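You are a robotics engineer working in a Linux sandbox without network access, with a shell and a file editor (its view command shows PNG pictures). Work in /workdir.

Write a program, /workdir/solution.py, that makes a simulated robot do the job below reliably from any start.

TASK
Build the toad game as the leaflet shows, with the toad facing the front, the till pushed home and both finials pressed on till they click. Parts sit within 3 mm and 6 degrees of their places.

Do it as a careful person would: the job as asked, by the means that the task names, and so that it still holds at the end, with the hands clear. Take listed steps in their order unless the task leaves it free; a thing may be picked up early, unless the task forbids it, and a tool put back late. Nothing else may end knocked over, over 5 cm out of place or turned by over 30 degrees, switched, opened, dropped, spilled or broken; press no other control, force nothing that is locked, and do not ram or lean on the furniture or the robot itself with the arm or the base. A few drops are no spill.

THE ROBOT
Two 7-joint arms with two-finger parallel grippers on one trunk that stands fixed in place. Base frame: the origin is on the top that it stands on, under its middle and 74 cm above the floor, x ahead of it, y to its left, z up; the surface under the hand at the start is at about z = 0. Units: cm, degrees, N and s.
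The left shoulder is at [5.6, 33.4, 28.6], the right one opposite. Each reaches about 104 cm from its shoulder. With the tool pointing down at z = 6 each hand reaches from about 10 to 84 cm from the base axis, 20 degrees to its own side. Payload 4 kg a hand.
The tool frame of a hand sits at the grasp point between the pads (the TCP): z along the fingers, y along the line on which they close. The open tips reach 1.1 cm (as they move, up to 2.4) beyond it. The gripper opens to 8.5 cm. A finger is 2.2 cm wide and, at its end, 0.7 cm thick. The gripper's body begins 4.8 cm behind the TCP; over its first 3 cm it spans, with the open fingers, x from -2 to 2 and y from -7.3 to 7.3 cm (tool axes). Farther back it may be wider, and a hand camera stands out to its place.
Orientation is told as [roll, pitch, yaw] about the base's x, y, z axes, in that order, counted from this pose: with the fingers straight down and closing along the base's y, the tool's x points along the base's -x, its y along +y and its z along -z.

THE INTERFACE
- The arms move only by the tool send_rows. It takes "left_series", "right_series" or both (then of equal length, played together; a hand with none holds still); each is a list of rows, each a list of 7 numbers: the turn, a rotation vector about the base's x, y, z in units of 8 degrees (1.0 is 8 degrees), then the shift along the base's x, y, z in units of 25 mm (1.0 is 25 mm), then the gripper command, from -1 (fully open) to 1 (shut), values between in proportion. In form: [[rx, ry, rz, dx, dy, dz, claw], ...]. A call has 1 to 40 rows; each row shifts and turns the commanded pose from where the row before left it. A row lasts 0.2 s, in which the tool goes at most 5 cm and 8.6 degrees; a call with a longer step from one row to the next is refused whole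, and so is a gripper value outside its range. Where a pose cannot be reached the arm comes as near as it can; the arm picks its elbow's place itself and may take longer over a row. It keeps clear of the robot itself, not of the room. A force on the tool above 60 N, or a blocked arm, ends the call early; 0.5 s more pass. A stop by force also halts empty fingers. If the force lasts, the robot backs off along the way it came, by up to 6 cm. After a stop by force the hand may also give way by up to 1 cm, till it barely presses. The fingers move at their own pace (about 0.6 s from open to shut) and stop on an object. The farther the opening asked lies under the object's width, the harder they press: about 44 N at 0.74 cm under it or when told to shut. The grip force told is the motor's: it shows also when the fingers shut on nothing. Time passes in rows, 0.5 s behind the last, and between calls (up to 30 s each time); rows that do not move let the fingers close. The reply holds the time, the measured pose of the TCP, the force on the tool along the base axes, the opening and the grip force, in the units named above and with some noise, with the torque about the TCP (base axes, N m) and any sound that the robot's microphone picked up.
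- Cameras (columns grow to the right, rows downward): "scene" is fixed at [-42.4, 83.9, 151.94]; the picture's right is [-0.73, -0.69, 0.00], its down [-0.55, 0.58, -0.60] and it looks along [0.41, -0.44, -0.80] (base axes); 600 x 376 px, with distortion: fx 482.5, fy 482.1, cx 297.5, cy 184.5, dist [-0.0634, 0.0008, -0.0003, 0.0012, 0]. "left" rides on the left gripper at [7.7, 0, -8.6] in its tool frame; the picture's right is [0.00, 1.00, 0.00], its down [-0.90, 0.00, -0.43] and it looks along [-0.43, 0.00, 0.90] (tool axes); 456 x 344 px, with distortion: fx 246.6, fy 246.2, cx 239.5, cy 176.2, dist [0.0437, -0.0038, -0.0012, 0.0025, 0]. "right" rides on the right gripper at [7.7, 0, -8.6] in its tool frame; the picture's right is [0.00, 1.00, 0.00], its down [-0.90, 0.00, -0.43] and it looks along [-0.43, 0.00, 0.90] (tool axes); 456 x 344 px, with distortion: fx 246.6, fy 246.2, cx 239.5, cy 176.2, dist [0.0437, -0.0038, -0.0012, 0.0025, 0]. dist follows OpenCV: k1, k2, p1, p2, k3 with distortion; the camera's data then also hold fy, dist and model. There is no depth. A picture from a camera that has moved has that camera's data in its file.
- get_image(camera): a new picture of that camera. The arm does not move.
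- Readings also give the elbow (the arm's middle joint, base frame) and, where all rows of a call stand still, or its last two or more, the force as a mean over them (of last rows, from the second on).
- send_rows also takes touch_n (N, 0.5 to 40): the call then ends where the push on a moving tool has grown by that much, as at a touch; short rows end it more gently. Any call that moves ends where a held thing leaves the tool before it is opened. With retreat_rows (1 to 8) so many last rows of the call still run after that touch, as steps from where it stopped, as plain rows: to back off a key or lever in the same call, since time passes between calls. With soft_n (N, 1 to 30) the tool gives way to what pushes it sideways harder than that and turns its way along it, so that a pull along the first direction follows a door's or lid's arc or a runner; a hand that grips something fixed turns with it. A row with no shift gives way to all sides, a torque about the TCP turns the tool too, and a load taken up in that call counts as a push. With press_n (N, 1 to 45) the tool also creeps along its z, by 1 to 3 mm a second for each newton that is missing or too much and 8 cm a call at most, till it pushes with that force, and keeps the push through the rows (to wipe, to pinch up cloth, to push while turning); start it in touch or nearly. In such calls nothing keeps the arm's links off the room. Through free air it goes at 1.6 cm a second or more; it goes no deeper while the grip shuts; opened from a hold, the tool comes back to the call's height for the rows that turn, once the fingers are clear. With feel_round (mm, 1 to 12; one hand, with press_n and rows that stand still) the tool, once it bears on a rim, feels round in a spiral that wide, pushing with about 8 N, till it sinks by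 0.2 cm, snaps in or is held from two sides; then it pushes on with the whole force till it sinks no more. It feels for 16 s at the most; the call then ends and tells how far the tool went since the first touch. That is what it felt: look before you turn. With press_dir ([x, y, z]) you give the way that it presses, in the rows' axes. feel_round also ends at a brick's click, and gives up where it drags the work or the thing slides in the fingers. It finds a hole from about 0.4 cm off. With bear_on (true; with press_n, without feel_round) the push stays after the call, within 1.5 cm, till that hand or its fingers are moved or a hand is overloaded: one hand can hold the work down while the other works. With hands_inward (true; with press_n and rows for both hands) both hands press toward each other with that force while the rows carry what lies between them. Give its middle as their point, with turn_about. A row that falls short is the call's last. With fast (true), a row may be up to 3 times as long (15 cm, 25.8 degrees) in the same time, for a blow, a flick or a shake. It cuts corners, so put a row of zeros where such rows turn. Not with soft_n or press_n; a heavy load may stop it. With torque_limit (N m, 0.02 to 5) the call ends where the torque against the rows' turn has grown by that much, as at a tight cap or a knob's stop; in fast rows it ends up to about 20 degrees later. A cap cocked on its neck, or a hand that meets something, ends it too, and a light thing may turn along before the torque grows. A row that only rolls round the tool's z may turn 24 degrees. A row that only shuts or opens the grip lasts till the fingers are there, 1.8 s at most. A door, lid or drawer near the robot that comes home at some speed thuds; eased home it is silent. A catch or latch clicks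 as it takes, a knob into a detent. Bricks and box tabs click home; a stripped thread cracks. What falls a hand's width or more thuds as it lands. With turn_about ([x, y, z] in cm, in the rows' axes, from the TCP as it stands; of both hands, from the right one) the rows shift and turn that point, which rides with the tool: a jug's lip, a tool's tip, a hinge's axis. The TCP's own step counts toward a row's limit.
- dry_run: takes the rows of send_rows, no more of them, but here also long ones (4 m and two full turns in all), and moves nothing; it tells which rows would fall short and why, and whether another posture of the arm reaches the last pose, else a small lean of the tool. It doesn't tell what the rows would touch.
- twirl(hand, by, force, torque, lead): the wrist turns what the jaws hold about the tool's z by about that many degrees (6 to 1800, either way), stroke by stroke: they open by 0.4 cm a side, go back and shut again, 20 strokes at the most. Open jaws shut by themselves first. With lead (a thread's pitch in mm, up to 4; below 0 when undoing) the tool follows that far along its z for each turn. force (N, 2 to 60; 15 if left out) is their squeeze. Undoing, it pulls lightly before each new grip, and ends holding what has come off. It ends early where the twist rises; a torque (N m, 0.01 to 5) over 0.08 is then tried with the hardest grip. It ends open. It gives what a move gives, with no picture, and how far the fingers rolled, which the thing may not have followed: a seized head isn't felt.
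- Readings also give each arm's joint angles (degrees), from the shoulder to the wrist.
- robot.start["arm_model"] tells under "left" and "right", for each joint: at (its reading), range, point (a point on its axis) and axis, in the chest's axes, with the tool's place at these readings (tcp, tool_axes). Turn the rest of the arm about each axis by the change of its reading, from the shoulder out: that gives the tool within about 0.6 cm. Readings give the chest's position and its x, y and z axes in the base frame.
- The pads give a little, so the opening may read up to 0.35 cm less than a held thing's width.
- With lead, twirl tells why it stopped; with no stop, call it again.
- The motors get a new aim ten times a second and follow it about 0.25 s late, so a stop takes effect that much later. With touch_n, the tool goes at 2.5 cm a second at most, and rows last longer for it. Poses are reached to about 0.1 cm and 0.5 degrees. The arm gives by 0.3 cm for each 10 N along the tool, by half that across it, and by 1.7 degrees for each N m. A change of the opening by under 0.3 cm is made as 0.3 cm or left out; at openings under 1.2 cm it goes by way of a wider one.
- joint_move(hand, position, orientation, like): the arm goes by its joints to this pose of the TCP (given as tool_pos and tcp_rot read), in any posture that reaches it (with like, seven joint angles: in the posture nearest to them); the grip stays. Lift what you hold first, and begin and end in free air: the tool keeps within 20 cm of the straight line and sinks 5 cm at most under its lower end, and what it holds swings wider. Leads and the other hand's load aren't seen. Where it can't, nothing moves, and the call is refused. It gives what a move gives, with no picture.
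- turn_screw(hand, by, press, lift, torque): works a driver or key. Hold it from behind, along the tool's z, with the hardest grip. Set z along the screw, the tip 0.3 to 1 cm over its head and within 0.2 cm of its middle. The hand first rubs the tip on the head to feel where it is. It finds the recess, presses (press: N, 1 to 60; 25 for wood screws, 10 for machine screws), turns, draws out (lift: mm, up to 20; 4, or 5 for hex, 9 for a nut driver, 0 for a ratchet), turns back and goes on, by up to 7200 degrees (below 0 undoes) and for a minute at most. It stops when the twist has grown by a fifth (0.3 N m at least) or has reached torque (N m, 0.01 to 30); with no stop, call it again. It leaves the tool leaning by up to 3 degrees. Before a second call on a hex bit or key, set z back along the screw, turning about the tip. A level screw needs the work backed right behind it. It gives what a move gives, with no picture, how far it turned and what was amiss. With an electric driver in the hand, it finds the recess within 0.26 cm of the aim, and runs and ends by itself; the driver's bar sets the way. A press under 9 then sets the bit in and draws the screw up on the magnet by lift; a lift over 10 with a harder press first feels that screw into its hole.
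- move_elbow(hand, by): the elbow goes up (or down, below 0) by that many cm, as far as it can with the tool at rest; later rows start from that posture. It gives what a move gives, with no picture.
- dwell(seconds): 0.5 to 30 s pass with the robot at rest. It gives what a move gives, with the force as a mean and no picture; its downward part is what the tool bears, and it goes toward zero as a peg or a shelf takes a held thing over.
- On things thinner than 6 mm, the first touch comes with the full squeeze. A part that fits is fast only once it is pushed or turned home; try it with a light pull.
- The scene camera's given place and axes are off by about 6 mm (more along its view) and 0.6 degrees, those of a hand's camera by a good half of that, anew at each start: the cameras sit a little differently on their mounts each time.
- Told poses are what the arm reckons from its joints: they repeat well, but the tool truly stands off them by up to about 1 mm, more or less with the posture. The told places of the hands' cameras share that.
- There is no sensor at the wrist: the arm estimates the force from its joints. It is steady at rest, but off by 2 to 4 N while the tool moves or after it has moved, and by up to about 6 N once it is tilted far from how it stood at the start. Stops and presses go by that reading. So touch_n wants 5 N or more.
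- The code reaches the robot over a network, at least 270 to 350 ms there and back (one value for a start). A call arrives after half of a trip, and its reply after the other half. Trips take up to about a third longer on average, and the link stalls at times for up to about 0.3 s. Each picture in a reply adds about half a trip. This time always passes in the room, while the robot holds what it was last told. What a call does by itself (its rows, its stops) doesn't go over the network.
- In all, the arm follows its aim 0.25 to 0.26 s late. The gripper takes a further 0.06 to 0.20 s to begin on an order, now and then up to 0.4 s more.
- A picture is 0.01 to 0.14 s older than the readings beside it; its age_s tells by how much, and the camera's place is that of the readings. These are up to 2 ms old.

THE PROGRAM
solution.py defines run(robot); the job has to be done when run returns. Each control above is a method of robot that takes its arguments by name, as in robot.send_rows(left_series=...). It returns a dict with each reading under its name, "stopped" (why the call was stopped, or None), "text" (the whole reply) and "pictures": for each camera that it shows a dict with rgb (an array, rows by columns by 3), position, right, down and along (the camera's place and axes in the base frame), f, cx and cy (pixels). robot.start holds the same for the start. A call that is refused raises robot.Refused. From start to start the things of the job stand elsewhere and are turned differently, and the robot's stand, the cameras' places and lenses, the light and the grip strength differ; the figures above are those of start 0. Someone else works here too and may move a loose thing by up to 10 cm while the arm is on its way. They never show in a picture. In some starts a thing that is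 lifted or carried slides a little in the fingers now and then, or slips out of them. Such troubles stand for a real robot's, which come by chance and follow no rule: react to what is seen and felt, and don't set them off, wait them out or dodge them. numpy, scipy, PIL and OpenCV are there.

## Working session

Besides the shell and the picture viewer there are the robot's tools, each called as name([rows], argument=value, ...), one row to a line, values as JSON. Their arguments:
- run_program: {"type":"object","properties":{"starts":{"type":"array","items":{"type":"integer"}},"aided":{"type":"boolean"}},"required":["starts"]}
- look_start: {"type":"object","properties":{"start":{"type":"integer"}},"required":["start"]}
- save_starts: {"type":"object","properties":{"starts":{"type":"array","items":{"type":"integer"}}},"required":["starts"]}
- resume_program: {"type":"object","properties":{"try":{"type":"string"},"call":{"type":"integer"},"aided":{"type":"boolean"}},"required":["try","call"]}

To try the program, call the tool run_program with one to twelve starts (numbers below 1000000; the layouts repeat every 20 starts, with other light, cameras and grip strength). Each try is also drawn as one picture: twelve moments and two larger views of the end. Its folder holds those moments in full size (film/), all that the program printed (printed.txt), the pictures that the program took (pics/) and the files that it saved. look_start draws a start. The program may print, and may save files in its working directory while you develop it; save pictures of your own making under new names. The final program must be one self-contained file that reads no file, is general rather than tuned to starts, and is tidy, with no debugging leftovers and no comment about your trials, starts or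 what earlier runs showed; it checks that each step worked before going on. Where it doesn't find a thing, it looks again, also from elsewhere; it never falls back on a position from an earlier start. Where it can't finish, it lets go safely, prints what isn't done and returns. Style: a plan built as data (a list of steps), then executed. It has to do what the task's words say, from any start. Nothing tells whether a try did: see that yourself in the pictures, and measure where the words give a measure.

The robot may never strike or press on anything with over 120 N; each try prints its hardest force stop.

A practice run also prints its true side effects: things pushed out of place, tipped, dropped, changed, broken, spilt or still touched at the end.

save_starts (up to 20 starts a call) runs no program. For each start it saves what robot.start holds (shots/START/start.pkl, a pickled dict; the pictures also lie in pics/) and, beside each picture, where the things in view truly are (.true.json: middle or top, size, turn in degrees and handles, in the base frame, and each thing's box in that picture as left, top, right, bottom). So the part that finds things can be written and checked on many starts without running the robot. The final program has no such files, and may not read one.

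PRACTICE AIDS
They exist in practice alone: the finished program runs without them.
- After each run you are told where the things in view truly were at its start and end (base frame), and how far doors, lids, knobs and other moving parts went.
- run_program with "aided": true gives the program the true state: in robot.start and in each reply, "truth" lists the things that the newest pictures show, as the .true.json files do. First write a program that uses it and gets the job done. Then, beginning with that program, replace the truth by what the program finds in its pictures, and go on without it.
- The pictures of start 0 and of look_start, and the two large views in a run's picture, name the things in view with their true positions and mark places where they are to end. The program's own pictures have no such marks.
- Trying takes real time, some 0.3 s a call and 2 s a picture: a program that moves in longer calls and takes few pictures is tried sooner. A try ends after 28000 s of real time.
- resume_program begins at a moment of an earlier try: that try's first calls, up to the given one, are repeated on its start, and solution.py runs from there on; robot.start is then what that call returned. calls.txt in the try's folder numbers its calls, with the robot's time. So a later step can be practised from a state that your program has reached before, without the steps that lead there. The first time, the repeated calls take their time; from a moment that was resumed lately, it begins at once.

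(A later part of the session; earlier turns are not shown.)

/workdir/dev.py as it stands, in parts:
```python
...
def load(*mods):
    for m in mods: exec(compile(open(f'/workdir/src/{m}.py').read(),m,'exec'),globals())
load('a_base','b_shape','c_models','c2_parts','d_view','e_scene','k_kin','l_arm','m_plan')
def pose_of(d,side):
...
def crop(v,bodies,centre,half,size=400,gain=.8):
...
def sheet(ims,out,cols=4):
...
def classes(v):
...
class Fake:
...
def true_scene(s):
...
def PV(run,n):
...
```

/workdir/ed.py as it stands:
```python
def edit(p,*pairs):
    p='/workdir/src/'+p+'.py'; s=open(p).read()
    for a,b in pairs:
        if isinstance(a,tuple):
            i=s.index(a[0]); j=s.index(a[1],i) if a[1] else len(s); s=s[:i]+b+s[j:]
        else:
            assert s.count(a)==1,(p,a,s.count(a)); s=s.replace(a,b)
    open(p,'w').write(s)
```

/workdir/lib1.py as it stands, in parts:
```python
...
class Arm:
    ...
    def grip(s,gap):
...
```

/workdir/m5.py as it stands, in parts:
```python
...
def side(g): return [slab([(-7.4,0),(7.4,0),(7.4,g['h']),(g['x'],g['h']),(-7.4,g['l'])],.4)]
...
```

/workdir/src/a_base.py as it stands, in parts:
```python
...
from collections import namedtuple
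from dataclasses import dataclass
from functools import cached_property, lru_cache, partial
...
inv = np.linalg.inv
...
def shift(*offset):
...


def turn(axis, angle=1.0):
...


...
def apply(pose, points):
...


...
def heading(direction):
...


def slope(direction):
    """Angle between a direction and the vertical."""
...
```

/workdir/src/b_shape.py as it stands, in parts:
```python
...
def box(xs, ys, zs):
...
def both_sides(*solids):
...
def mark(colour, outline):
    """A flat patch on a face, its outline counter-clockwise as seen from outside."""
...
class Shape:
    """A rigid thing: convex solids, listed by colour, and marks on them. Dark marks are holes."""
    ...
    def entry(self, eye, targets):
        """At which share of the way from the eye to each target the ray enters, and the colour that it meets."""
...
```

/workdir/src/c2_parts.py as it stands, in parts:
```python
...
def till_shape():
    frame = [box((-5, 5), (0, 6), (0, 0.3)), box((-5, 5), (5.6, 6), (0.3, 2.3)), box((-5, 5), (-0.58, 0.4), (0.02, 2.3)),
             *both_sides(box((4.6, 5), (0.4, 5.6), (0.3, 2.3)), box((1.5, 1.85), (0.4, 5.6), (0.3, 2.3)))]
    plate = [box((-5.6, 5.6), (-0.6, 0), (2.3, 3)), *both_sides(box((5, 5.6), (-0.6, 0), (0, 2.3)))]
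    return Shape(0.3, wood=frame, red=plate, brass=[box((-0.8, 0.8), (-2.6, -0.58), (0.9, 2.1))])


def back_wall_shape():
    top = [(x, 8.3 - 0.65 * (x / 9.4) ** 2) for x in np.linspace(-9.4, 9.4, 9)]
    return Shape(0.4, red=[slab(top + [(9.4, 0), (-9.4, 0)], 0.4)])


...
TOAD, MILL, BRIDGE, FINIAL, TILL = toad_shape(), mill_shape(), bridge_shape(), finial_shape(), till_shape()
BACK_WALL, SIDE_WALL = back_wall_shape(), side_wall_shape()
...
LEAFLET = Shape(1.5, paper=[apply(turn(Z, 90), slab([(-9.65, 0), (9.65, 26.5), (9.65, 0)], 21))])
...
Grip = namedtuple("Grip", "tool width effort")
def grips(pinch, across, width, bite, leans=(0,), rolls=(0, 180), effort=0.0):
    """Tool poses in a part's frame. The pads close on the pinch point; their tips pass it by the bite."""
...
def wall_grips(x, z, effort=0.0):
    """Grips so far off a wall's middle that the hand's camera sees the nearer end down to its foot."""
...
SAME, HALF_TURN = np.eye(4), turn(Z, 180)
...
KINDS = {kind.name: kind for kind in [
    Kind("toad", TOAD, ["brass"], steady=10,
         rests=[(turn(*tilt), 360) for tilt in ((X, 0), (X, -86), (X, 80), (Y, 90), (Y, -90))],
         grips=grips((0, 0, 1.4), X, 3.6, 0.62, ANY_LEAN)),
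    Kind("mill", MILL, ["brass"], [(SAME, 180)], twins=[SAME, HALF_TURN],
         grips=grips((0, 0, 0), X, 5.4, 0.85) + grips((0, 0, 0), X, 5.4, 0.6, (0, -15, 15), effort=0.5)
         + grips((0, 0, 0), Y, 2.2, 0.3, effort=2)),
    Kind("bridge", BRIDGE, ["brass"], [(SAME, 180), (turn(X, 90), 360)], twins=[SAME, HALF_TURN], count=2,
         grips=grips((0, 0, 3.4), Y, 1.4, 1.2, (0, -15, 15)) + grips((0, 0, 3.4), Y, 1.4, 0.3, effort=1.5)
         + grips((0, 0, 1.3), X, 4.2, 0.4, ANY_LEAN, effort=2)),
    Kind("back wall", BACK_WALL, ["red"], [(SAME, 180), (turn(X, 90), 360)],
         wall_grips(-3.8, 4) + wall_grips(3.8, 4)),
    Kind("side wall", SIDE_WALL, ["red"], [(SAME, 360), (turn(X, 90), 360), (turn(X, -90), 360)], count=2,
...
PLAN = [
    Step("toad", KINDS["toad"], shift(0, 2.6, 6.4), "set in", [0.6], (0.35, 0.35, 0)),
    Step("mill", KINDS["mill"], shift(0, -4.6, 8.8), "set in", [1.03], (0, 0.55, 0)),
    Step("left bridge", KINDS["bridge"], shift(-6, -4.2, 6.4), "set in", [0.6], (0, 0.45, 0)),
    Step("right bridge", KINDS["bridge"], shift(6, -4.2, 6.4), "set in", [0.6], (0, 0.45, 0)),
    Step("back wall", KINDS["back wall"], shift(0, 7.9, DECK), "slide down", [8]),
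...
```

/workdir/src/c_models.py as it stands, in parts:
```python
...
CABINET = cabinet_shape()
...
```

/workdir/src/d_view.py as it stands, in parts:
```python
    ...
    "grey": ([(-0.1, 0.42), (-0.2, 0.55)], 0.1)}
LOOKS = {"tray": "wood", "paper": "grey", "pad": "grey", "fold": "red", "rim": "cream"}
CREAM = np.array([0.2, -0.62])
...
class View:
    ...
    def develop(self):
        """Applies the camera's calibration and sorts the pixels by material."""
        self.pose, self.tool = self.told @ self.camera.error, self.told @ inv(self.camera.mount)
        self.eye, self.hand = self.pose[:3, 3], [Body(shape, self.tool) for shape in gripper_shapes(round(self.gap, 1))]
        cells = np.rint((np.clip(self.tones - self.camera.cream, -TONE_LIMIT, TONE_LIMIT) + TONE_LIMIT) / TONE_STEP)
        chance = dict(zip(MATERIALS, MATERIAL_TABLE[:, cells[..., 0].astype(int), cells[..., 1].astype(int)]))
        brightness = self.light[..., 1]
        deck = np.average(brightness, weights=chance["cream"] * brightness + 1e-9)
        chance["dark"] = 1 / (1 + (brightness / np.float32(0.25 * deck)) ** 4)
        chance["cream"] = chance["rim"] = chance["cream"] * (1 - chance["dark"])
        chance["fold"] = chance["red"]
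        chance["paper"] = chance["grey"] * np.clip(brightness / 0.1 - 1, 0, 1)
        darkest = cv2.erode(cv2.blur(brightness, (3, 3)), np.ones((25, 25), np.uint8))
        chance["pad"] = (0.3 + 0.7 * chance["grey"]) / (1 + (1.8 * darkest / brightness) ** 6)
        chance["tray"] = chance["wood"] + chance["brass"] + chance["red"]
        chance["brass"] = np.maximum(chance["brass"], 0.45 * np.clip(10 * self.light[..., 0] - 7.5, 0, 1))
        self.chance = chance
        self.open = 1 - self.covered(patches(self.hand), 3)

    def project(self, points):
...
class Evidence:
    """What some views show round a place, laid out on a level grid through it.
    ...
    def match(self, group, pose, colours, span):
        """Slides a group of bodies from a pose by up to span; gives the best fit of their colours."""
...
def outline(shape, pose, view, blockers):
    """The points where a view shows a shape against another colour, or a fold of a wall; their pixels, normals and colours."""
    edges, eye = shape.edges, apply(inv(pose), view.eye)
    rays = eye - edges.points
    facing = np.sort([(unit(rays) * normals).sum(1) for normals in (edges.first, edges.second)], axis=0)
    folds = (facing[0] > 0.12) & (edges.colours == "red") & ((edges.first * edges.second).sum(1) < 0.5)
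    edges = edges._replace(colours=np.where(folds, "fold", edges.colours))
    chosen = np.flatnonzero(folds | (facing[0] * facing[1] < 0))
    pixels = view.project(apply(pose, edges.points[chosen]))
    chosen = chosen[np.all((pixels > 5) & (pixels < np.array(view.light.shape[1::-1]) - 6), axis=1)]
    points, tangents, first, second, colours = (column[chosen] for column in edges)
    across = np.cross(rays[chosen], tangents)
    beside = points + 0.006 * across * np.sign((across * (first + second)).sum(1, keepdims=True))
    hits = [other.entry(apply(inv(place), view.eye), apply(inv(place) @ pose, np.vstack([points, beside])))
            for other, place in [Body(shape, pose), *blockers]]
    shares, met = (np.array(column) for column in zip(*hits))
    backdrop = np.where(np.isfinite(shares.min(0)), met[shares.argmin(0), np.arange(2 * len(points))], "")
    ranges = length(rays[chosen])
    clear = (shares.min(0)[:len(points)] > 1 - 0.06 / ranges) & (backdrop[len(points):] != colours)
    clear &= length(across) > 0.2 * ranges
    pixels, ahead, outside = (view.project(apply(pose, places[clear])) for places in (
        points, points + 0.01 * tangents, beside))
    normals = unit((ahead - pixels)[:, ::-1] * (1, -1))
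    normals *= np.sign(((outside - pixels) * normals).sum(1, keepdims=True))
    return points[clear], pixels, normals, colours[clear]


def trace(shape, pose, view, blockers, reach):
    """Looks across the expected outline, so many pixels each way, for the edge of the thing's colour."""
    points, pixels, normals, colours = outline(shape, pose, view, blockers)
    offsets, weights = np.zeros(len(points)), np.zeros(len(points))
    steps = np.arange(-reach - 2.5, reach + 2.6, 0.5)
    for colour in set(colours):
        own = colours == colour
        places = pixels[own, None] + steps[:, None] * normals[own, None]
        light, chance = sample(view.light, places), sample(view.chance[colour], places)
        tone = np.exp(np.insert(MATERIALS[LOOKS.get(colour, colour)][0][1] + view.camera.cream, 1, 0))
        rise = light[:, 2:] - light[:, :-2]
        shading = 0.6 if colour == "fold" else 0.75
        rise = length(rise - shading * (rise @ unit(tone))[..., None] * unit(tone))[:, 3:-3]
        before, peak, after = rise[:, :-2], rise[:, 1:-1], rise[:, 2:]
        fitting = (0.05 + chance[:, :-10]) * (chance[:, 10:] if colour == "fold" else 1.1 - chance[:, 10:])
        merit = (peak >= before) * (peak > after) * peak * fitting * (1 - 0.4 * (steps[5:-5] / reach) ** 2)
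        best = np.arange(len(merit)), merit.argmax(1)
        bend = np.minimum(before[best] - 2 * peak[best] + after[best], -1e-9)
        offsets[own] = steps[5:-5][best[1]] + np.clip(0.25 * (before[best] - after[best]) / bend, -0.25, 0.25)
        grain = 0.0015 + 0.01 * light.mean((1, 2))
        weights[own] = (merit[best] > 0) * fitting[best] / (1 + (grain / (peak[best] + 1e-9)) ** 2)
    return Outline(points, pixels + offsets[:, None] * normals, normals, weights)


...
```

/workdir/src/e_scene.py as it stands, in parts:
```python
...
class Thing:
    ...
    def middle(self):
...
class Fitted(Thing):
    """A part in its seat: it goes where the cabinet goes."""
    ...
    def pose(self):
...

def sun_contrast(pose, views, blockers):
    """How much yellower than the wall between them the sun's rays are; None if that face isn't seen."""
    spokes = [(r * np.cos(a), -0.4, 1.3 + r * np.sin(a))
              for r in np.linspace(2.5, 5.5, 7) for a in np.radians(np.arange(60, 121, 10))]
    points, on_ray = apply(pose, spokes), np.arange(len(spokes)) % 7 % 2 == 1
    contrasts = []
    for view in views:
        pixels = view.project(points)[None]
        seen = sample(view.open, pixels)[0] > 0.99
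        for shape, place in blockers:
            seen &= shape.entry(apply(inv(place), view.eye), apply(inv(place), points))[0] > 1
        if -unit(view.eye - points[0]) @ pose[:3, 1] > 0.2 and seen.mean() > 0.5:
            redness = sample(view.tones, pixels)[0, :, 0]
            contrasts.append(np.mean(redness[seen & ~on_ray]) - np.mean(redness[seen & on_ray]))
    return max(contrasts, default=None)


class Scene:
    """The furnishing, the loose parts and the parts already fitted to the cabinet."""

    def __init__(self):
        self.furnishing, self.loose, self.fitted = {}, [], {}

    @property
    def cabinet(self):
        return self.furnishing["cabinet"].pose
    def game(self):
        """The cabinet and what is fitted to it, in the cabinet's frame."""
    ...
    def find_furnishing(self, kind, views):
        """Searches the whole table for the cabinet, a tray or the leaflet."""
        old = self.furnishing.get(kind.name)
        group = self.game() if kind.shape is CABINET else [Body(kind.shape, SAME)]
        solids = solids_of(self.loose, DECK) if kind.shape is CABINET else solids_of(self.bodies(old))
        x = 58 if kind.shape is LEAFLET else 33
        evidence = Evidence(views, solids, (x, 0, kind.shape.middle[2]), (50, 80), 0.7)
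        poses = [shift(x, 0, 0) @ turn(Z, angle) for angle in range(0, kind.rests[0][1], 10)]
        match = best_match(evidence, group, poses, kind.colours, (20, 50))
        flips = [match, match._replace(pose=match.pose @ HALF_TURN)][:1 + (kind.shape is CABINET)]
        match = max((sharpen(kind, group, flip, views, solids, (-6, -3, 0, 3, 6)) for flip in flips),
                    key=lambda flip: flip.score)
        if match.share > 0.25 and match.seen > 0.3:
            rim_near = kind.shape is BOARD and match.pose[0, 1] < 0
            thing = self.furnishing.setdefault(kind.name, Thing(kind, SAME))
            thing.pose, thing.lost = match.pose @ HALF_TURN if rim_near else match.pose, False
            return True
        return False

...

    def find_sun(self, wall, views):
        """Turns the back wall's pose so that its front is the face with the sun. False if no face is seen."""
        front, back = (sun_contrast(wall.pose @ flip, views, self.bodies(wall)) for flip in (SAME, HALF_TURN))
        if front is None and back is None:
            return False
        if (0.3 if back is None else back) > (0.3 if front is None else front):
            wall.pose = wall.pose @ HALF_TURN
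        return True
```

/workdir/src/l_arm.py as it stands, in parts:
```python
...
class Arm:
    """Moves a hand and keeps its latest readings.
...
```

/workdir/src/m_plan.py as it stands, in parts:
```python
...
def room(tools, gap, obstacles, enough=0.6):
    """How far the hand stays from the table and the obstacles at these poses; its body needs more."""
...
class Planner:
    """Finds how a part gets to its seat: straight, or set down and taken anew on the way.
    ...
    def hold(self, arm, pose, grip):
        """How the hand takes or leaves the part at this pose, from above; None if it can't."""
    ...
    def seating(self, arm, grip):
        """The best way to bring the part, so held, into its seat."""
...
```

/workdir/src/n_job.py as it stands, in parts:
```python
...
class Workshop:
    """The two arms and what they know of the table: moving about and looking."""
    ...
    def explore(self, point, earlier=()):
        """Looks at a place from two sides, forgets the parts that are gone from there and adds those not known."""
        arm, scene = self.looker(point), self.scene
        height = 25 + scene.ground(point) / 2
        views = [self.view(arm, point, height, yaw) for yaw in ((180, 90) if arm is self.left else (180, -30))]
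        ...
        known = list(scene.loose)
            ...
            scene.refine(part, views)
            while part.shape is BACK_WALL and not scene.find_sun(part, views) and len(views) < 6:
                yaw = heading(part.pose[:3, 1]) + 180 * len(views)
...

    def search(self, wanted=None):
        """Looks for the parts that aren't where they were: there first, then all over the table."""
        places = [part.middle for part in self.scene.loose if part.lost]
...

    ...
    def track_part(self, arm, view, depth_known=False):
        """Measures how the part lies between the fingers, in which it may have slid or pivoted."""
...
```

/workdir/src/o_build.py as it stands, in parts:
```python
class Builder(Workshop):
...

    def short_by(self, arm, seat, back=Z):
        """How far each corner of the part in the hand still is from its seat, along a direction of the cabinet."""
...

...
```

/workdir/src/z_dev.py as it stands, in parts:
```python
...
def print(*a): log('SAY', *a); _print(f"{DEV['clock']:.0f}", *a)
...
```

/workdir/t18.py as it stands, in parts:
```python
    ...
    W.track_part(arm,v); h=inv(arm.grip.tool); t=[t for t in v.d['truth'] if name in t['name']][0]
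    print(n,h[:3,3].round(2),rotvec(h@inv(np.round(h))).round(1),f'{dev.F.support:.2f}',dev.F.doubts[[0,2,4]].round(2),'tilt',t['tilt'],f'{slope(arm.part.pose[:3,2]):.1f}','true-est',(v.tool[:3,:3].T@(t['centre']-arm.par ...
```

```bash
cd /workdir && awk '/======== right finial/{f=1} /get hold/{f=0} f' runs/012_start4/log.txt | cut -c1-175 | tail -22; grep "press" runs/012_start4/log.txt | cut -c1-200 | head -12
```

```text
938#510 r feel<set_down 12 [36.31 -45.40 3.71] e [0.11 -0.03 -0.51] 0.2 F [1 1 3] g 3.47 TOUCH
940#511 r feel<set_down 2 [36.34 -45.42 3.72] e [0.08 -0.01 -0.52] 0.1 F [1 0 4] g 3.47 TOUCH
941#512 r set_fingers<release 1 [36.34 -45.42 3.71] e [0.00 0.00 0.01] 0.0 F [1 1 3] g 5.26 
943#513 r set_down<deliver 5 [36.39 -45.45 10.76] e [-0.05 0.03 -0.04] 0.2 F [1 0 1] g 5.26 
945#514 r transit<view 7 [34.94 -43.95 25.01] e [-0.01 -0.04 -0.01] 0.2 F [-0 -0 2] g 8.46 q [-15 4 7 113 -0 63 22] 
945#515 LOOK 97 r view<explore 
951#516 r transit<view 21 [34.92 -43.96 25.00] e [0.01 -0.03 0.00] 0.4 F [1 1 2] g 8.46 q [-22 4 -1 114 0 62 171] 
951#517 LOOK 98 r view<explore 
951#517    find_parts till[35.1 -44.0 1.5]/0 
951#517    measure till refine<explore [-0.15 -0.06 -0.32] sup 0.73
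954#518 r transit<pick_up 4 [32.12 -41.28 11.28] e [0.06 0.03 0.02] 0.3 F [1 1 3] g 8.46 q [-18 16 -1 133 1 31 151] 
954#519 LOOK 99 r pick_up<fetch 
954#519    measure till refine<confirm [-0.07 0.04 0.62] sup 0.63
956#520 r set_fingers<pick_up 1 [32.16 -41.30 11.33] e [-0.01 0.03 -0.04] 0.4 F [0 1 3] g 3.16 
957#521 r close_in<pick_up 4 [32.12 -41.22 5.89] e [-0.04 -0.02 0.07] 0.5 F [1 1 3] g 3.16 
958#522 r close_in<pick_up 2 [32.13 -41.23 5.96] e [-0.05 -0.01 -0.00] 0.5 F [1 -0 2] g 3.16 
960#523 r close_in<pick_up 2 [32.12 -41.23 5.97] e [-0.04 -0.01 -0.01] 0.5 F [0 0 1] g 3.16 
961#524 r close_in<pick_up 2 [31.98 -41.24 5.96] e [0.10 -0.00 -0.00] 0.5 F [0 1 2] g 3.16 
963#525 r feel<pick_up 6 [32.05 -41.27 3.27] e [0.03 0.03 0.03] 0.5 F [0 2 2] g 3.16 
964#526 r set_fingers<pick_up 1 [32.06 -41.26 3.29] e [0.00 0.00 -0.01] 0.3 F [0 2 3] g 0.0 
966#527 r set_fingers<pick_up 1 [32.06 -41.26 3.29] e [0.00 0.00 -0.00] 0.3 F [0 2 3] g 3.2 
967#528 r pick_up<fetch 3 [32.04 -41.25 11.38] e [0.02 -0.01 -0.09] 0.4 F [0 1 2] g 3.2 
235#115 r press<set_in 3 press_n=10 feel_round=2 [35.84 8.29 11.49] e [0.15 -0.16 0.60] 0.3 F [-0 0 2] g 1.4  the right tool went since the first touch: [-0.13, 0.12, -0.58] stopped in row 3 (right ha
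236#116 r press<set_in 1 [35.83 8.23 12.09] e [0.01 0.06 -0.00] 0.0 F [-1 0 -0] g 1.4 
283#145 r press<set_in 3 press_n=10 feel_round=2 [24.00 9.71 11.01] e [0.15 -0.09 0.61] 0.4 F [2 1 2] g 1.4  the right tool went since the first touch: [-0.15, 0.07, -0.59] stopped in row 3 (right han
284#146 r press<set_in 1 [24.00 9.71 11.61] e [-0.00 0.00 -0.00] 0.0 F [-0 1 -0] g 1.4 
730#391 r press_on<deliver 5 [38.12 -4.57 21.98] e [-0.00 0.01 -0.01] 0.1 F [-0 2 0] g 3.98 
731#392 r set_fingers<press_on 1 [38.13 -4.57 21.99] e [-0.01 0.01 -0.02] 0.1 F [-0 2 0] g 0.0 
733#393 r feel<press_on 5 [38.17 -4.54 20.76] e [-0.05 -0.02 -0.49] 0.1 F [1 1 3] g 0.0 TOUCH
734#394 r feel<press_on 2 [38.15 -4.51 20.76] e [-0.03 -0.05 -0.49] 0.0 F [0 2 2] g 0.0 TOUCH
736#395 r press<press_on 6 press_n=25 [38.17 -4.53 20.58] e [-0.02 0.02 0.18] 0.2 F [-5 -3 24] g 0.0  heard: snap
738#396 r press<press_on 2 [38.12 -4.55 20.62] e [0.04 0.04 1.10] 0.3 F [0 1 6] g 0.0 
739#397 r press_on<deliver 2 [38.12 -4.51 21.51] e [-0.00 -0.05 0.16] 0.3 F [0 2 2] g 0.0 
741#398 r feel<press_on 4 [38.06 -4.58 20.64] e [0.06 0.02 -0.37] 0.3 F [-1 1 2] g 0.0 TOUCH
```

```bash
cd /workdir && for r in 012_start0 012_start1 012_start4; do echo $r; grep "short_by\|======\|SAY" runs/$r/log.txt | awk '/right bridge/{f=1} f' | sed 's/^[0-9#]* *//; s/short_by //; s/install ========//' | tr '\n' '|' | cut -c1-900; echo; done; cat > t23.py <<'EOF'
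from dev import *
ims=[]
for run,n in eval(sys.argv[1]):
    v=PV(run,n); name,g,w=v.d['held']; T=v.tool@inv(g); cab=v.scene.cabinet
    c=apply(cab,eval(sys.argv[2])); 
    ims.append(crop(v,[],c,2.5,450,.6))
    ims.append(crop(v,[(CABINET,cab),(KINDS[name].shape,T)],c,2.5,450,.6))
sheet(ims[::2]+ims[1::2],'tmp/a.png',len(ims)//2)
EOF
python t23.py "[('012_start4',n) for n in (50,51,55)]" "(9.9,7.4,15)"
```

```text
012_start0
 right bridge True (1.6s)|7.17 6.81 7.54 |-0.27 -0.57 0.02 | back wall True (4.6s)|6.79 6.69 6.93 |1.74 1.34 2.05 |-0.11 -0.41 0.28 | left side wall True (6.5s)|6.89 6.88 6.90 |1.86 1.86 1.86 |-0.53 -0.82 -0.31 | right side wall True (5.7s)|0.63 0.63 0.64 |0.15 0.14 0.15 |0.15 0.14 0.15 | left finial True (4.1s)|0.82 0.81 0.82 |0.15 0.15 0.15 |0.15 0.15 0.15 | right finial True (1.9s)|SAY till: the till slipped out of the fingers|SAY till: the till has shifted in the fingers|SAY till: the cabinet isn't where it was|SAY till: the cabinet can't be found|SAY till: the till slipped out of the fingers|SAY till: the cabinet can't be found|SAY till: the cabinet can't be found|SAY till: the cabinet can't be found| till False (34.1s)|SAY Not done: ['till']|

012_start1
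 right bridge True (2.3s)|6.94 6.92 6.96 |-0.17 -0.33 -0.00 | back wall True (4.1s)|SAY left side wall: the side wall slipped out of the fingers|6.98 6.87 7.11 |1.78 1.71 1.84 |-0.20 -0.35 -0.01 | left side wall True (7.9s)|SAY right side wall: the part can't be reached|SAY right side wall: the part can't be reached|SAY right side wall: the part can't be reached|SAY right side wall: the part can't be reached|SAY right side wall: the part can't be reached|SAY right side wall: the part can't be reached|SAY right side wall: the part can't be reached|SAY right side wall: the part can't be reached| right side wall False |SAY Not done: ['right side wall', 'left finial', 'right finial', 'till']|

012_start4
 right bridge True (1.4s)|6.70 6.52 6.88 |-0.10 -0.14 -0.06 | back wall True (3.8s)|7.15 7.00 7.34 |2.15 1.96 2.40 |-0.12 -0.35 0.18 | left side wall True (6.4s)|7.59 7.46 7.68 |7.66 7.57 7.72 |7.63 7.59 7.66 |7.56 7.55 7.56 |SAY right side wall: the right side wall won't enter its grooves|7.70 7.68 7.72 |7.69 7.67 7.70 |7.69 7.69 7.70 |6.95 6.92 6.99 |1.94 1.91 1.98 |-0.15 -0.22 -0.05 | right side wall True (19.6s)|0.65 0.65 0.66 |0.13 0.13 0.14 |0.13 0.13 0.14 | left finial True (3.1s)|0.73 0.73 0.73 |SAY right finial: the finial has shifted in the fingers|SAY right finial: the finial has shifted in the fingers|0.77 0.77 0.78 |0.10 0.10 0.10 |0.10 0.10 0.10 | right finial True (5.7s)|SAY till: the fingers didn't get hold of the till|SAY till: the cabinet isn't where it was|SAY till: the cabinet can't be found|SAY till: the cabinet can't be found|SAY 1503, in regain|
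```

View /workdir/tmp/a.png

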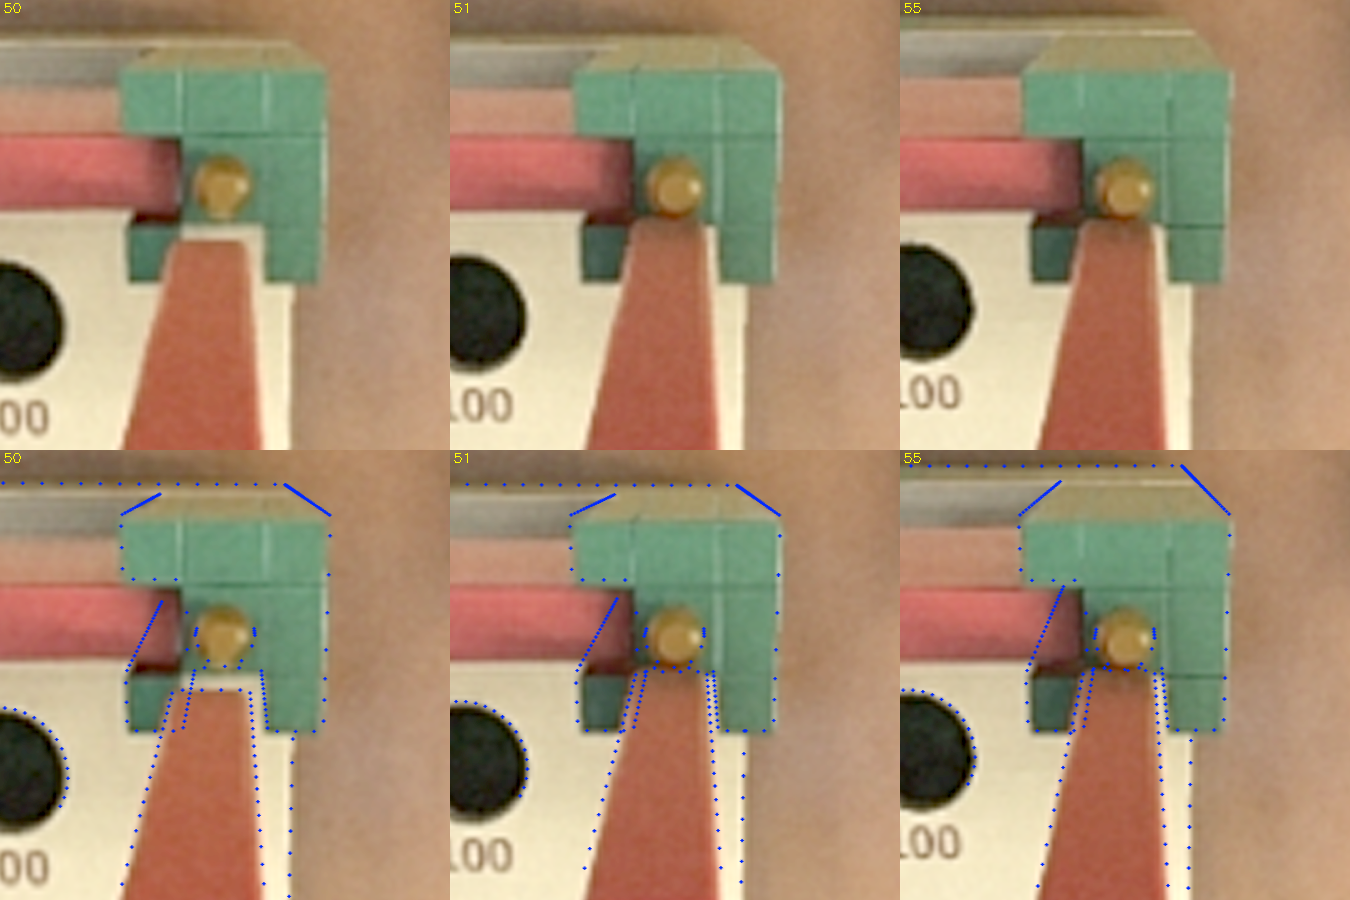

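```bash
cd /workdir && cat > t24.py <<'EOF'
from dev import *
for n in 97,99,100,101:
    v=PV('012_start4',n); print(n,[(t['centre'],t['yaw']) for t in v.d['truth'] if 'till' in t['name']])
vs=[PV('012_start0',n) for n in (78,79)]; sc=vs[1].scene
th=sc.furnishing['cabinet']
ev=Evidence(vs,[],th.middle,25,.25)
for cols in (["cream","dark","green"],["cream"],["green"],["dark"],["red"],["cream","dark","green","red"]):
    print(cols,ev.match(sc.game(),th.pose,cols,1)[:3])
sheet([classes(v) for v in vs]+[np.uint8(255*v.chance['dark'][...,None].repeat(3,2)) for v in vs[:1]],'tmp/a.png',3)
print(vs[0].camera.cream)
EOF
python t24.py
```

```text
97 [([35.1, -44.1, 1.5], -135.0)]
99 [([35.1, -44.1, 1.5], -135.0)]
100 [([31.3, -49.6, 1.5], -135.0)]
101 [([31.3, -49.6, 1.5], -135.0)]
['cream', 'dark', 'green'] (np.float32(-26.1362), np.float32(-0.048428398), np.float64(1.9884845693228927))
['cream'] (np.float32(-63.165565), np.float32(-0.13443057), np.float64(1.990203865501721))
['green'] (np.float32(16.401455), np.float32(0.4841758), np.float64(1.939068100358423))
['dark'] (np.float32(22.02766), np.float32(0.610819), np.float64(1.986206896551724))
['red'] (np.float32(214.75806), np.float32(0.6446771), np.float64(1.7930686406460297))
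['cream', 'dark', 'green', 'red'] (np.float32(188.62187), np.float32(0.2161236), np.float64(1.921954576737784))
[ 0.16716012 -0.57088363]
```

View /workdir/tmp/a.png

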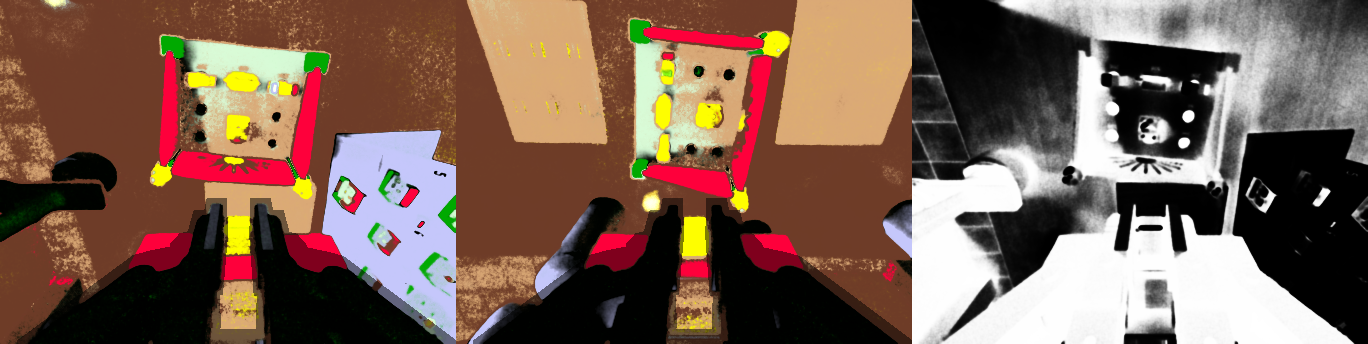

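```bash
cd /workdir && python - <<'EOF'
from ed import edit
edit('c2_parts',
 (("    frame = [box((-5, 5), (0, 6)","def back_wall_shape"),
'''    frame = [box((-5, 5), (0, 6), (0, 0.3)), box((-5, 5), (5.6, 6), (0.3, 2.3)), box((-5, 5), (0, 0.4), (0.3, 2.3)),
             *both_sides(box((4.6, 5), (0.4, 5.6), (0.3, 2.3)), box((1.5, 1.85), (0.4, 5.6), (0.3, 2.3)))]
    plate = [box((-5.6, 5.6), (-0.6, 0), zs) for zs in ((0, 2.29), (2.29, 3))]
    front = mark("red", [(-5.6, -0.6, 0), (5.6, -0.6, 0), (5.6, -0.6, 3), (-5.6, -0.6, 3)])
    return Shape(0.3, [front], wood=frame, red=plate, brass=[box((-0.8, 0.8), (-2.6, -0.6), (0.9, 2.1))])


'''),
 ("""         wall_grips(-3.8, 4) + wall_grips(3.8, 4)),""","""         wall_grips(3.8, 4), twins=[SAME, HALF_TURN]),"""),
 ("[(SAME, 180), (turn(X, 90), 360)],\n         wall","[(SAME, 180), (turn(X, 90), 360)],\n         wall"),
 ("(0.35, 0.35, 0)","(0.6, 0.6, 0)"),("(0, 0.55, 0)","(0, 0.58, 0)"),
 ('shift(-6, -4.2, 6.4), "set in", [0.6], (0, 0.45, 0)','shift(-6, -4.2, 6.4), "set in", [0.6], (0, 0.6, 0)'),
 ('shift(6, -4.2, 6.4), "set in", [0.6], (0, 0.45, 0)','shift(6, -4.2, 6.4), "set in", [0.6], (0, 0.6, 0)'))
edit('d_view',
 ('"fold": "red", ','"red fold": "red", "wood fold": "wood", '),
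 ('        chance["fold"] = chance["red"]\n','        chance["red fold"], chance["wood fold"] = chance["red"], chance["wood"] + chance["table"] + chance["brass"]\n'),
 ('''(edges.colours == "red") & ((edges.first * edges.second).sum(1) < 0.5)
    edges = edges._replace(colours=np.where(folds, "fold", edges.colours))''',
  '''np.isin(edges.colours, ("red", "wood")) & ((edges.first * edges.second).sum(1) < 0.5)
    edges = edges._replace(colours=np.char.add(edges.colours, np.where(folds, " fold", "")))'''),
 ('''        shading = 0.6 if colour == "fold" else 0.75''','''        fold = colour.endswith("fold")
        shading = 0.6 if fold else 0.75'''),
 ('chance[:, 10:] if colour == "fold" else','chance[:, 10:] if fold else'))
edit('e_scene',
 (("def sun_contrast","class Scene"),""),
 (("\n    def find_sun",None),""),
 ("        x = 58 if kind.shape is LEAFLET else 33\n",
  '''        if kind.shape is CABINET and any("red" in part.kind.colours for part in self.fitted.values()):
            kind = replace(kind, colours=["red", "brass", "dark", "green"])     # the walls tint the deck
        x = 58 if kind.shape is LEAFLET else 33
'''))
edit('a_base',("import dataclass","import dataclass, replace"))
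edit('n_job',(("            while part.shape is BACK_WALL","\n    def search"),""))
EOF
cat > t25.py <<'EOF'
from dev import *
import dev
load('n_job')
W=dev.Workshop.__new__(dev.Workshop)
class A:
    def fits(s,g): return True
_m=dev.measure
def m(*a,**k): dev.F=_m(*a,**k); return dev.F
dev.measure=m
ims=[]
for run in sys.argv[1:]:
  g0=None
  for f in sorted(glob.glob(f'runs/{run}/v*.pkl')):
    d=pickle.load(open(f,'rb'))
    if not d['held'] or d['held'][0]!='till': g0=None; continue
    v=PV(run,int(f[-7:-4])); name,g,wd=v.d['held']; g0=g if g0 is None else g0
    W.scene=v.scene; arm=A(); arm.part=[t for t in v.scene.loose if t.kind.name==name][0]; arm.grip=Grip(g0,wd,0)
    try: W.track_part(arm,v)
    except Setback as e: print(e); arm.part.pose=v.tool@inv(g0)
    t=[t for t in v.d['truth'] if name in t['name']][0]; P=arm.part.pose
    print(v.name,wd,f'{dev.F.support:.2f}',dev.F.doubts[[0,2,4]].round(2),'moved',(inv(arm.grip.tool)[:3,3]-inv(g0)[:3,3]).round(2),'pitch',t['tilt'],f'{90-slope(P[:3,1]):.1f}','true-est',(v.tool[:3,:3].T@(t['centre']-arm.part.middle)).round(2))
    tr=trace(TILL,P,v,v.hand,2.5); im=cv2.resize(v.rgb[170:,130:350,::-1],None,fx=2,fy=2,interpolation=cv2.INTER_CUBIC)
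    for p,q,w in zip(v.project(apply(P,tr.points)),tr.pixels,tr.weights):
        cv2.circle(im,tuple(np.int32(((p-(130,170)+.5)*2-.5)*8)),8,(255,0,0) if w>.3 else (255,255,255),-1,cv2.LINE_AA,3)
    cv2.putText(im,v.name,(3,14),0,.55,(0,255,255),1); ims.append(im)
sheet(ims[:9],'tmp/a.png',3)
EOF
python t25.py 012_start0 012_start4
```

```text
67 1.6 0.60 [0.01 0.03 0.36] moved [0.05 0.01 0.14] pitch 0 0.3 true-est [ 0.06  0.03 -0.11]
the till has shifted in the fingers
71 3.7 0.22 [0.01 0.02 0.21] moved [0. 0. 0.] pitch 9 0.1 true-est [ 0.06  0.08 -0.43]
75 1.6 0.76 [0.01 0.02 0.35] moved [-0.15 -0.01  0.06] pitch 0 -0.5 true-est [ 0.2   0.04 -0.08]
76 1.6 0.73 [0.02 0.02 0.31] moved [-0.25  0.    0.16] pitch 1 3.6 true-est [ 0.06 -0.06  0.01]
77 1.6 0.65 [0.02 0.02 0.33] moved [-0.24 -0.01  0.11] pitch 3 1.1 true-est [-0.05 -0.1  -0.01]
78 1.6 0.79 [0.02 0.02 0.34] moved [-0.23  0.01  0.13] pitch 0 3.2 true-est [-0.06 -0.13  0.04]
79 1.6 0.72 [0.01 0.02 0.34] moved [-0.15 -0.01  0.03] pitch 0 -0.6 true-est [0.01 0.07 0.01]
80 1.6 0.64 [0.02 0.02 0.31] moved [-0.25 -0.01  0.15] pitch 0 3.1 true-est [ 0.   -0.05  0.05]
81 1.6 0.77 [0.02 0.03 0.37] moved [-0.14  0.01  0.03] pitch 0 -0.8 true-est [-0.01  0.04 -0.04]
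82 1.6 0.76 [0.02 0.02 0.3 ] moved [-0.25 -0.02  0.14] pitch 0 3.3 true-est [ 0.02 -0.1  -0.01]
83 1.6 0.78 [0.01 0.02 0.33] moved [-0.14  0.01  0.02] pitch 0 -0.6 true-est [ 0.05  0.09 -0.02]
84 1.6 0.73 [0.02 0.02 0.38] moved [-0.24  0.    0.15] pitch 0 3.3 true-est [ 0.   -0.12  0.  ]
85 1.6 0.53 [0.01 0.02 0.19] moved [-0.12 -0.01  0.31] pitch 4 -2.7 true-est [ 0.09  0.09 -0.06]
86 1.6 0.73 [0.02 0.02 0.26] moved [-0.13  0.01  0.3 ] pitch 5 -0.5 true-est [ 0.   -0.17  0.11]
87 1.6 0.61 [0.01 0.03 0.26] moved [-0.08 -0.    0.25] pitch 4 -3.3 true-est [-0.02  0.09  0.01]
88 1.6 0.66 [0.02 0.03 0.28] moved [-0.14  0.01  0.33] pitch 5 -0.9 true-est [-0.04 -0.16  0.01]
89 1.6 0.79 [0.01 0.03 0.23] moved [-0.11  0.01  0.29] pitch 4 -2.8 true-est [0.09 0.13 0.02]
90 1.6 0.72 [0.02 0.03 0.2 ] moved [-0.16 -0.    0.34] pitch 5 -1.2 true-est [ 0.08 -0.06  0.01]
96 3.7 0.54 [0.01 0.01 0.2 ] moved [-0.05 -0.    0.09] pitch 0 -0.5 true-est [-0.05  0.04 -0.06]
103 1.6 0.67 [0.02 0.04 0.63] moved [-0.17 -0.    0.04] pitch 0 2.1 true-est [-0.03  0.01  0.06]
104 1.6 0.72 [0.02 0.02 0.35] moved [-0.09 -0.01  0.15] pitch 2 -5.2 true-est [ 0.04  0.06 -0.24]
105 1.6 0.63 [0.02 0.02 0.3 ] moved [-0.17  0.01  0.03] pitch 0 0.3 true-est [ 0.09 -0.   -0.02]
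106 1.6 0.63 [0.01 0.03 0.44] moved [-0.13  0.    0.01] pitch 0 0.2 true-est [ 0.02  0.02 -0.04]
107 1.6 0.67 [0.02 0.02 0.37] moved [-0.12 -0.   -0.01] pitch 0 -1.2 true-est [ 0.05  0.06 -0.04]
108 1.6 0.71 [0.02 0.02 0.34] moved [-0.16  0.02  0.04] pitch 0 0.5 true-est [0.02 0.04 0.04]
109 1.6 0.71 [0.02 0.02 0.37] moved [-0.13 -0.01  0.01] pitch 0 -1.5 true-est [ 0.08  0.02 -0.03]
110 1.6 0.65 [0.01 0.02 0.32] moved [-0.13  0.    0.01] pitch 0 -0.2 true-est [ 0.01 -0.   -0.04]
111 1.6 0.78 [0.01 0.02 0.33] moved [-0.11 -0.   -0.03] pitch 0 -1.1 true-est [ 0.08  0.   -0.04]
```

View /workdir/tmp/a.png

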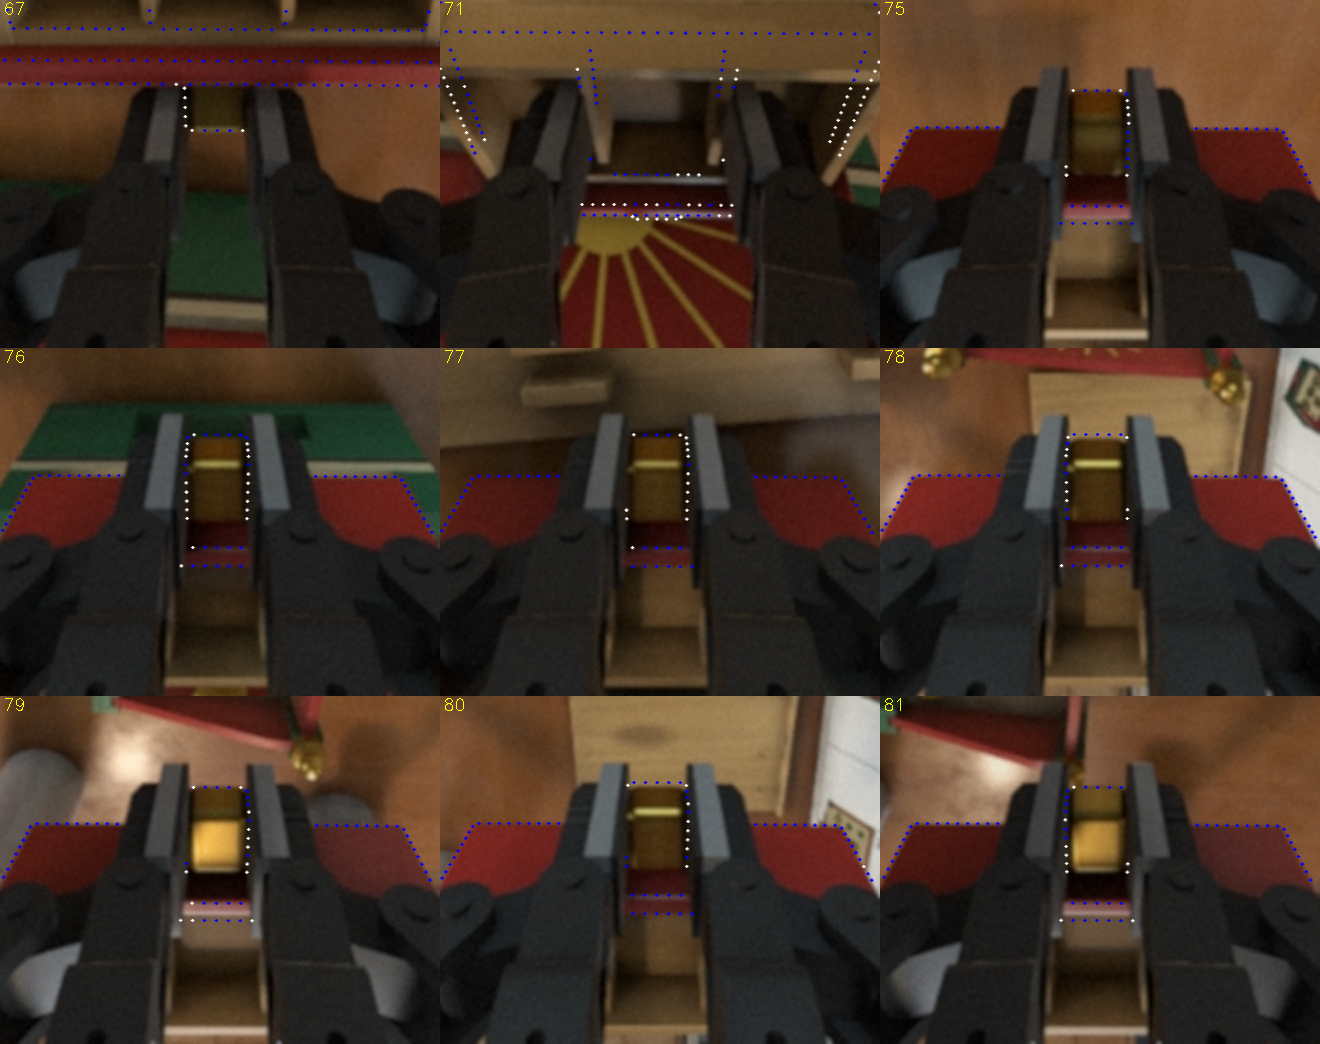

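```bash
cd /workdir && cat > t26.py <<'EOF'
from dev import *
v=PV('012_start0',79); name,g,wd=v.d['held']; T=v.tool@inv(g)
P=apply(T,[(0,6,2.3),(0,5.6,2.3),(0,5.6,.3),(1.5,4,2.3)])
print(v.project(P))
for sh,pl in v.hand:
    print(sh.entry(apply(inv(pl),v.eye),apply(inv(pl),P)))
sh=v.hand[1].shape
for i,h in enumerate(sh.hulls):
    s=Shape(1,black=[h.points]); r=s.entry(apply(inv(v.tool),v.eye),apply(inv(v.tool),P))[0]
    if np.isfinite(r).any(): print(i,r,h.points.min(0),h.points.max(0))
EOF
python t26.py
```

```text
[[238.00352023 343.52067844]
 [238.00144617 339.14502119]
 [238.02692106 309.93388359]
 [212.86171017 320.81660183]]
(array([inf, inf, inf, inf]), array(['black', 'black', 'black', 'black'], dtype='<U5'))
(array([0.3855986 , 0.39532372,        inf, 0.54586244]), array(['black', 'black', 'black', 'black'], dtype='<U5'))
0 [       inf        inf        inf 0.54586244] [-1.95       -2.23298554 -8.28298554] [ 1.95       -0.63701446 -1.27161631]
8 [0.3855986  0.39532372        inf        inf] [ -1.6  -4.1 -10. ] [ 1.6  4.1 -4.7]
```

```bash
cd /workdir && python - <<'EOF'
from ed import edit
edit('c2_parts',
 ("grips=grips((0, -2.3, 1.5), X, 1.6, 0.65, (0, 10)) + grips","grips=grips((0, -2.2, 1.5), X, 1.6, 0.65, (10, 0, 20), [0])\n         + grips"))
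EOF
cat > t27.py <<'EOF'
from dev import *
for s in eval(sys.argv[1]):
    sc=true_scene(s); r=Fake(s); arms=[Arm(r,'left'),Arm(r,'right')]
    for step in PLAN[:-1]:
        p=[p for p in sc.loose if p.kind is step.kind][0]; sc.loose.remove(p); sc.fitted[step.name]=Fitted(step.kind,step.seat,sc.furnishing['cabinet'])
    till=sc.loose[0]; P=Planner(sc,arms,till,PLAN[-1],sc.cabinet); out=[]
    for arm in arms:
        for g in till.kind.grips[:3]:
            tool=till.pose@g.tool; h=P.hold(arm,till.pose,g); se=P.seating(arm,g)
            out.append(f"{arm.side[0]}:{room([tool],g.width,P.obstacles):.2f}/{h.cost if h else np.nan:.1f}/{se.cost if se else np.nan:.1f}")
    print(s,till.middle.round(),round(heading(till.pose[:3,0])),round(heading(sc.cabinet[:3,0])),*out)
EOF
python t27.py "range(20)"
```

```text
0 [ 26. -11.   2.] 179 175 l:0.60/1.1/2.1 l:0.60/0.9/1.4 l:0.51/2.9/2.2 r:0.60/1.0/nan r:0.60/0.8/nan r:0.51/1.3/nan
1 [ 29. -18.   2.] -86 4 l:0.60/1.5/1.5 l:0.60/1.3/1.3 l:0.51/1.8/1.8 r:0.60/nan/1.1 r:0.60/1.6/1.1 r:0.51/nan/1.8
2 [ 23. -12.   2.] -92 -174 l:0.60/1.3/nan l:0.60/1.1/nan l:0.51/1.6/nan r:0.60/nan/nan r:0.60/1.5/2.9 r:0.51/nan/nan
3 [ 26. -16.   2.] 102 -15 l:0.60/1.4/1.6 l:0.60/1.2/1.3 l:0.51/1.7/1.9 r:0.60/0.8/1.8 r:0.60/0.6/1.1 r:0.51/1.1/3.3
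4 [ 29. -22.   2.] -89 173 l:0.60/1.7/2.3 l:0.60/1.5/1.5 l:0.51/2.0/3.1 r:0.60/nan/2.8 r:0.60/nan/2.5 r:0.51/nan/nan
5 [ 23. -17.   2.] -90 -166 l:0.60/1.5/nan l:0.60/1.3/nan l:0.51/1.8/nan r:0.60/nan/2.2 r:0.60/nan/2.0 r:0.51/nan/nan
6 [ 29. -22.   2.] -95 178 l:0.60/1.7/nan l:0.60/1.5/nan l:0.51/2.0/nan r:0.60/nan/nan r:0.60/nan/nan r:0.51/nan/nan
7 [ 28. -22.   2.] -90 -153 l:0.60/1.7/nan l:0.60/1.5/nan l:0.51/2.0/nan r:0.60/nan/2.0 r:0.60/nan/1.8 r:0.51/nan/2.3
8 [ 27. -23.   2.] -91 -93 l:0.60/1.7/1.4 l:0.60/1.5/1.1 l:0.51/2.0/2.2 r:0.60/nan/1.4 r:0.60/nan/1.4 r:0.51/nan/1.7
9 [ 23. -22.   2.] -90 5 l:0.60/1.7/2.1 l:0.60/1.5/1.8 l:0.38/2.0/3.2 r:0.60/nan/1.6 r:0.60/nan/1.1 r:0.38/nan/2.6
10 [ 28. -30.   2.] -82 174 l:0.60/2.0/1.7 l:0.60/1.9/1.1 l:-3.26/nan/2.6 r:0.60/nan/2.1 r:0.60/nan/1.8 r:-3.26/nan/3.0
11 [ 29. -27.   2.] -91 96 l:0.60/1.9/1.5 l:0.60/1.7/1.5 l:-0.64/nan/nan r:0.60/nan/1.5 r:0.60/nan/1.5 r:-0.64/nan/nan
12 [ 23. -26.   2.] -96 -92 l:0.05/nan/nan l:0.60/1.7/nan l:-2.25/nan/nan r:0.05/nan/nan r:0.60/nan/nan r:-2.25/nan/nan
13 [ 28. -22.   2.] -62 33 l:0.60/1.8/2.2 l:0.60/1.6/1.7 l:-1.75/nan/nan r:0.60/nan/1.1 r:0.60/nan/1.1 r:-1.75/nan/1.4
14 [ 24. -27.   2.] -88 -167 l:-0.77/nan/nan l:0.60/1.7/1.1 l:-4.22/nan/nan r:-0.77/nan/1.9 r:0.60/nan/1.7 r:-4.22/nan/2.2
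15 [ 27. -24.   2.] 10 -21 l:0.60/nan/1.7 l:0.60/2.4/1.5 l:0.51/nan/2.0 r:0.60/nan/4.3 r:0.60/nan/1.1 r:0.51/2.8/nan
16 [ 26. -22.   2.] -58 180 l:0.60/1.8/3.2 l:0.60/1.6/1.1 l:-3.02/nan/nan r:0.60/nan/2.1 r:0.60/nan/1.9 r:-3.02/nan/3.5
17 [ 28. -27.   2.] -90 -95 l:0.60/1.9/1.2 l:0.60/1.7/1.1 l:-1.66/nan/nan r:0.60/nan/1.1 r:0.60/nan/1.1 r:-1.66/nan/nan
18 [ 29. -13.   2.] -93 -96 l:0.60/1.3/nan l:0.60/1.1/nan l:0.51/1.6/nan r:0.60/1.3/1.8 r:0.60/0.7/1.7 r:0.51/nan/2.1
19 [ 29. -32.   2.] -92 -116 l:0.60/2.1/2.4 l:0.60/1.9/1.1 l:-2.69/nan/nan r:0.60/nan/2.5 r:0.60/nan/1.1 r:-2.69/nan/nan
```

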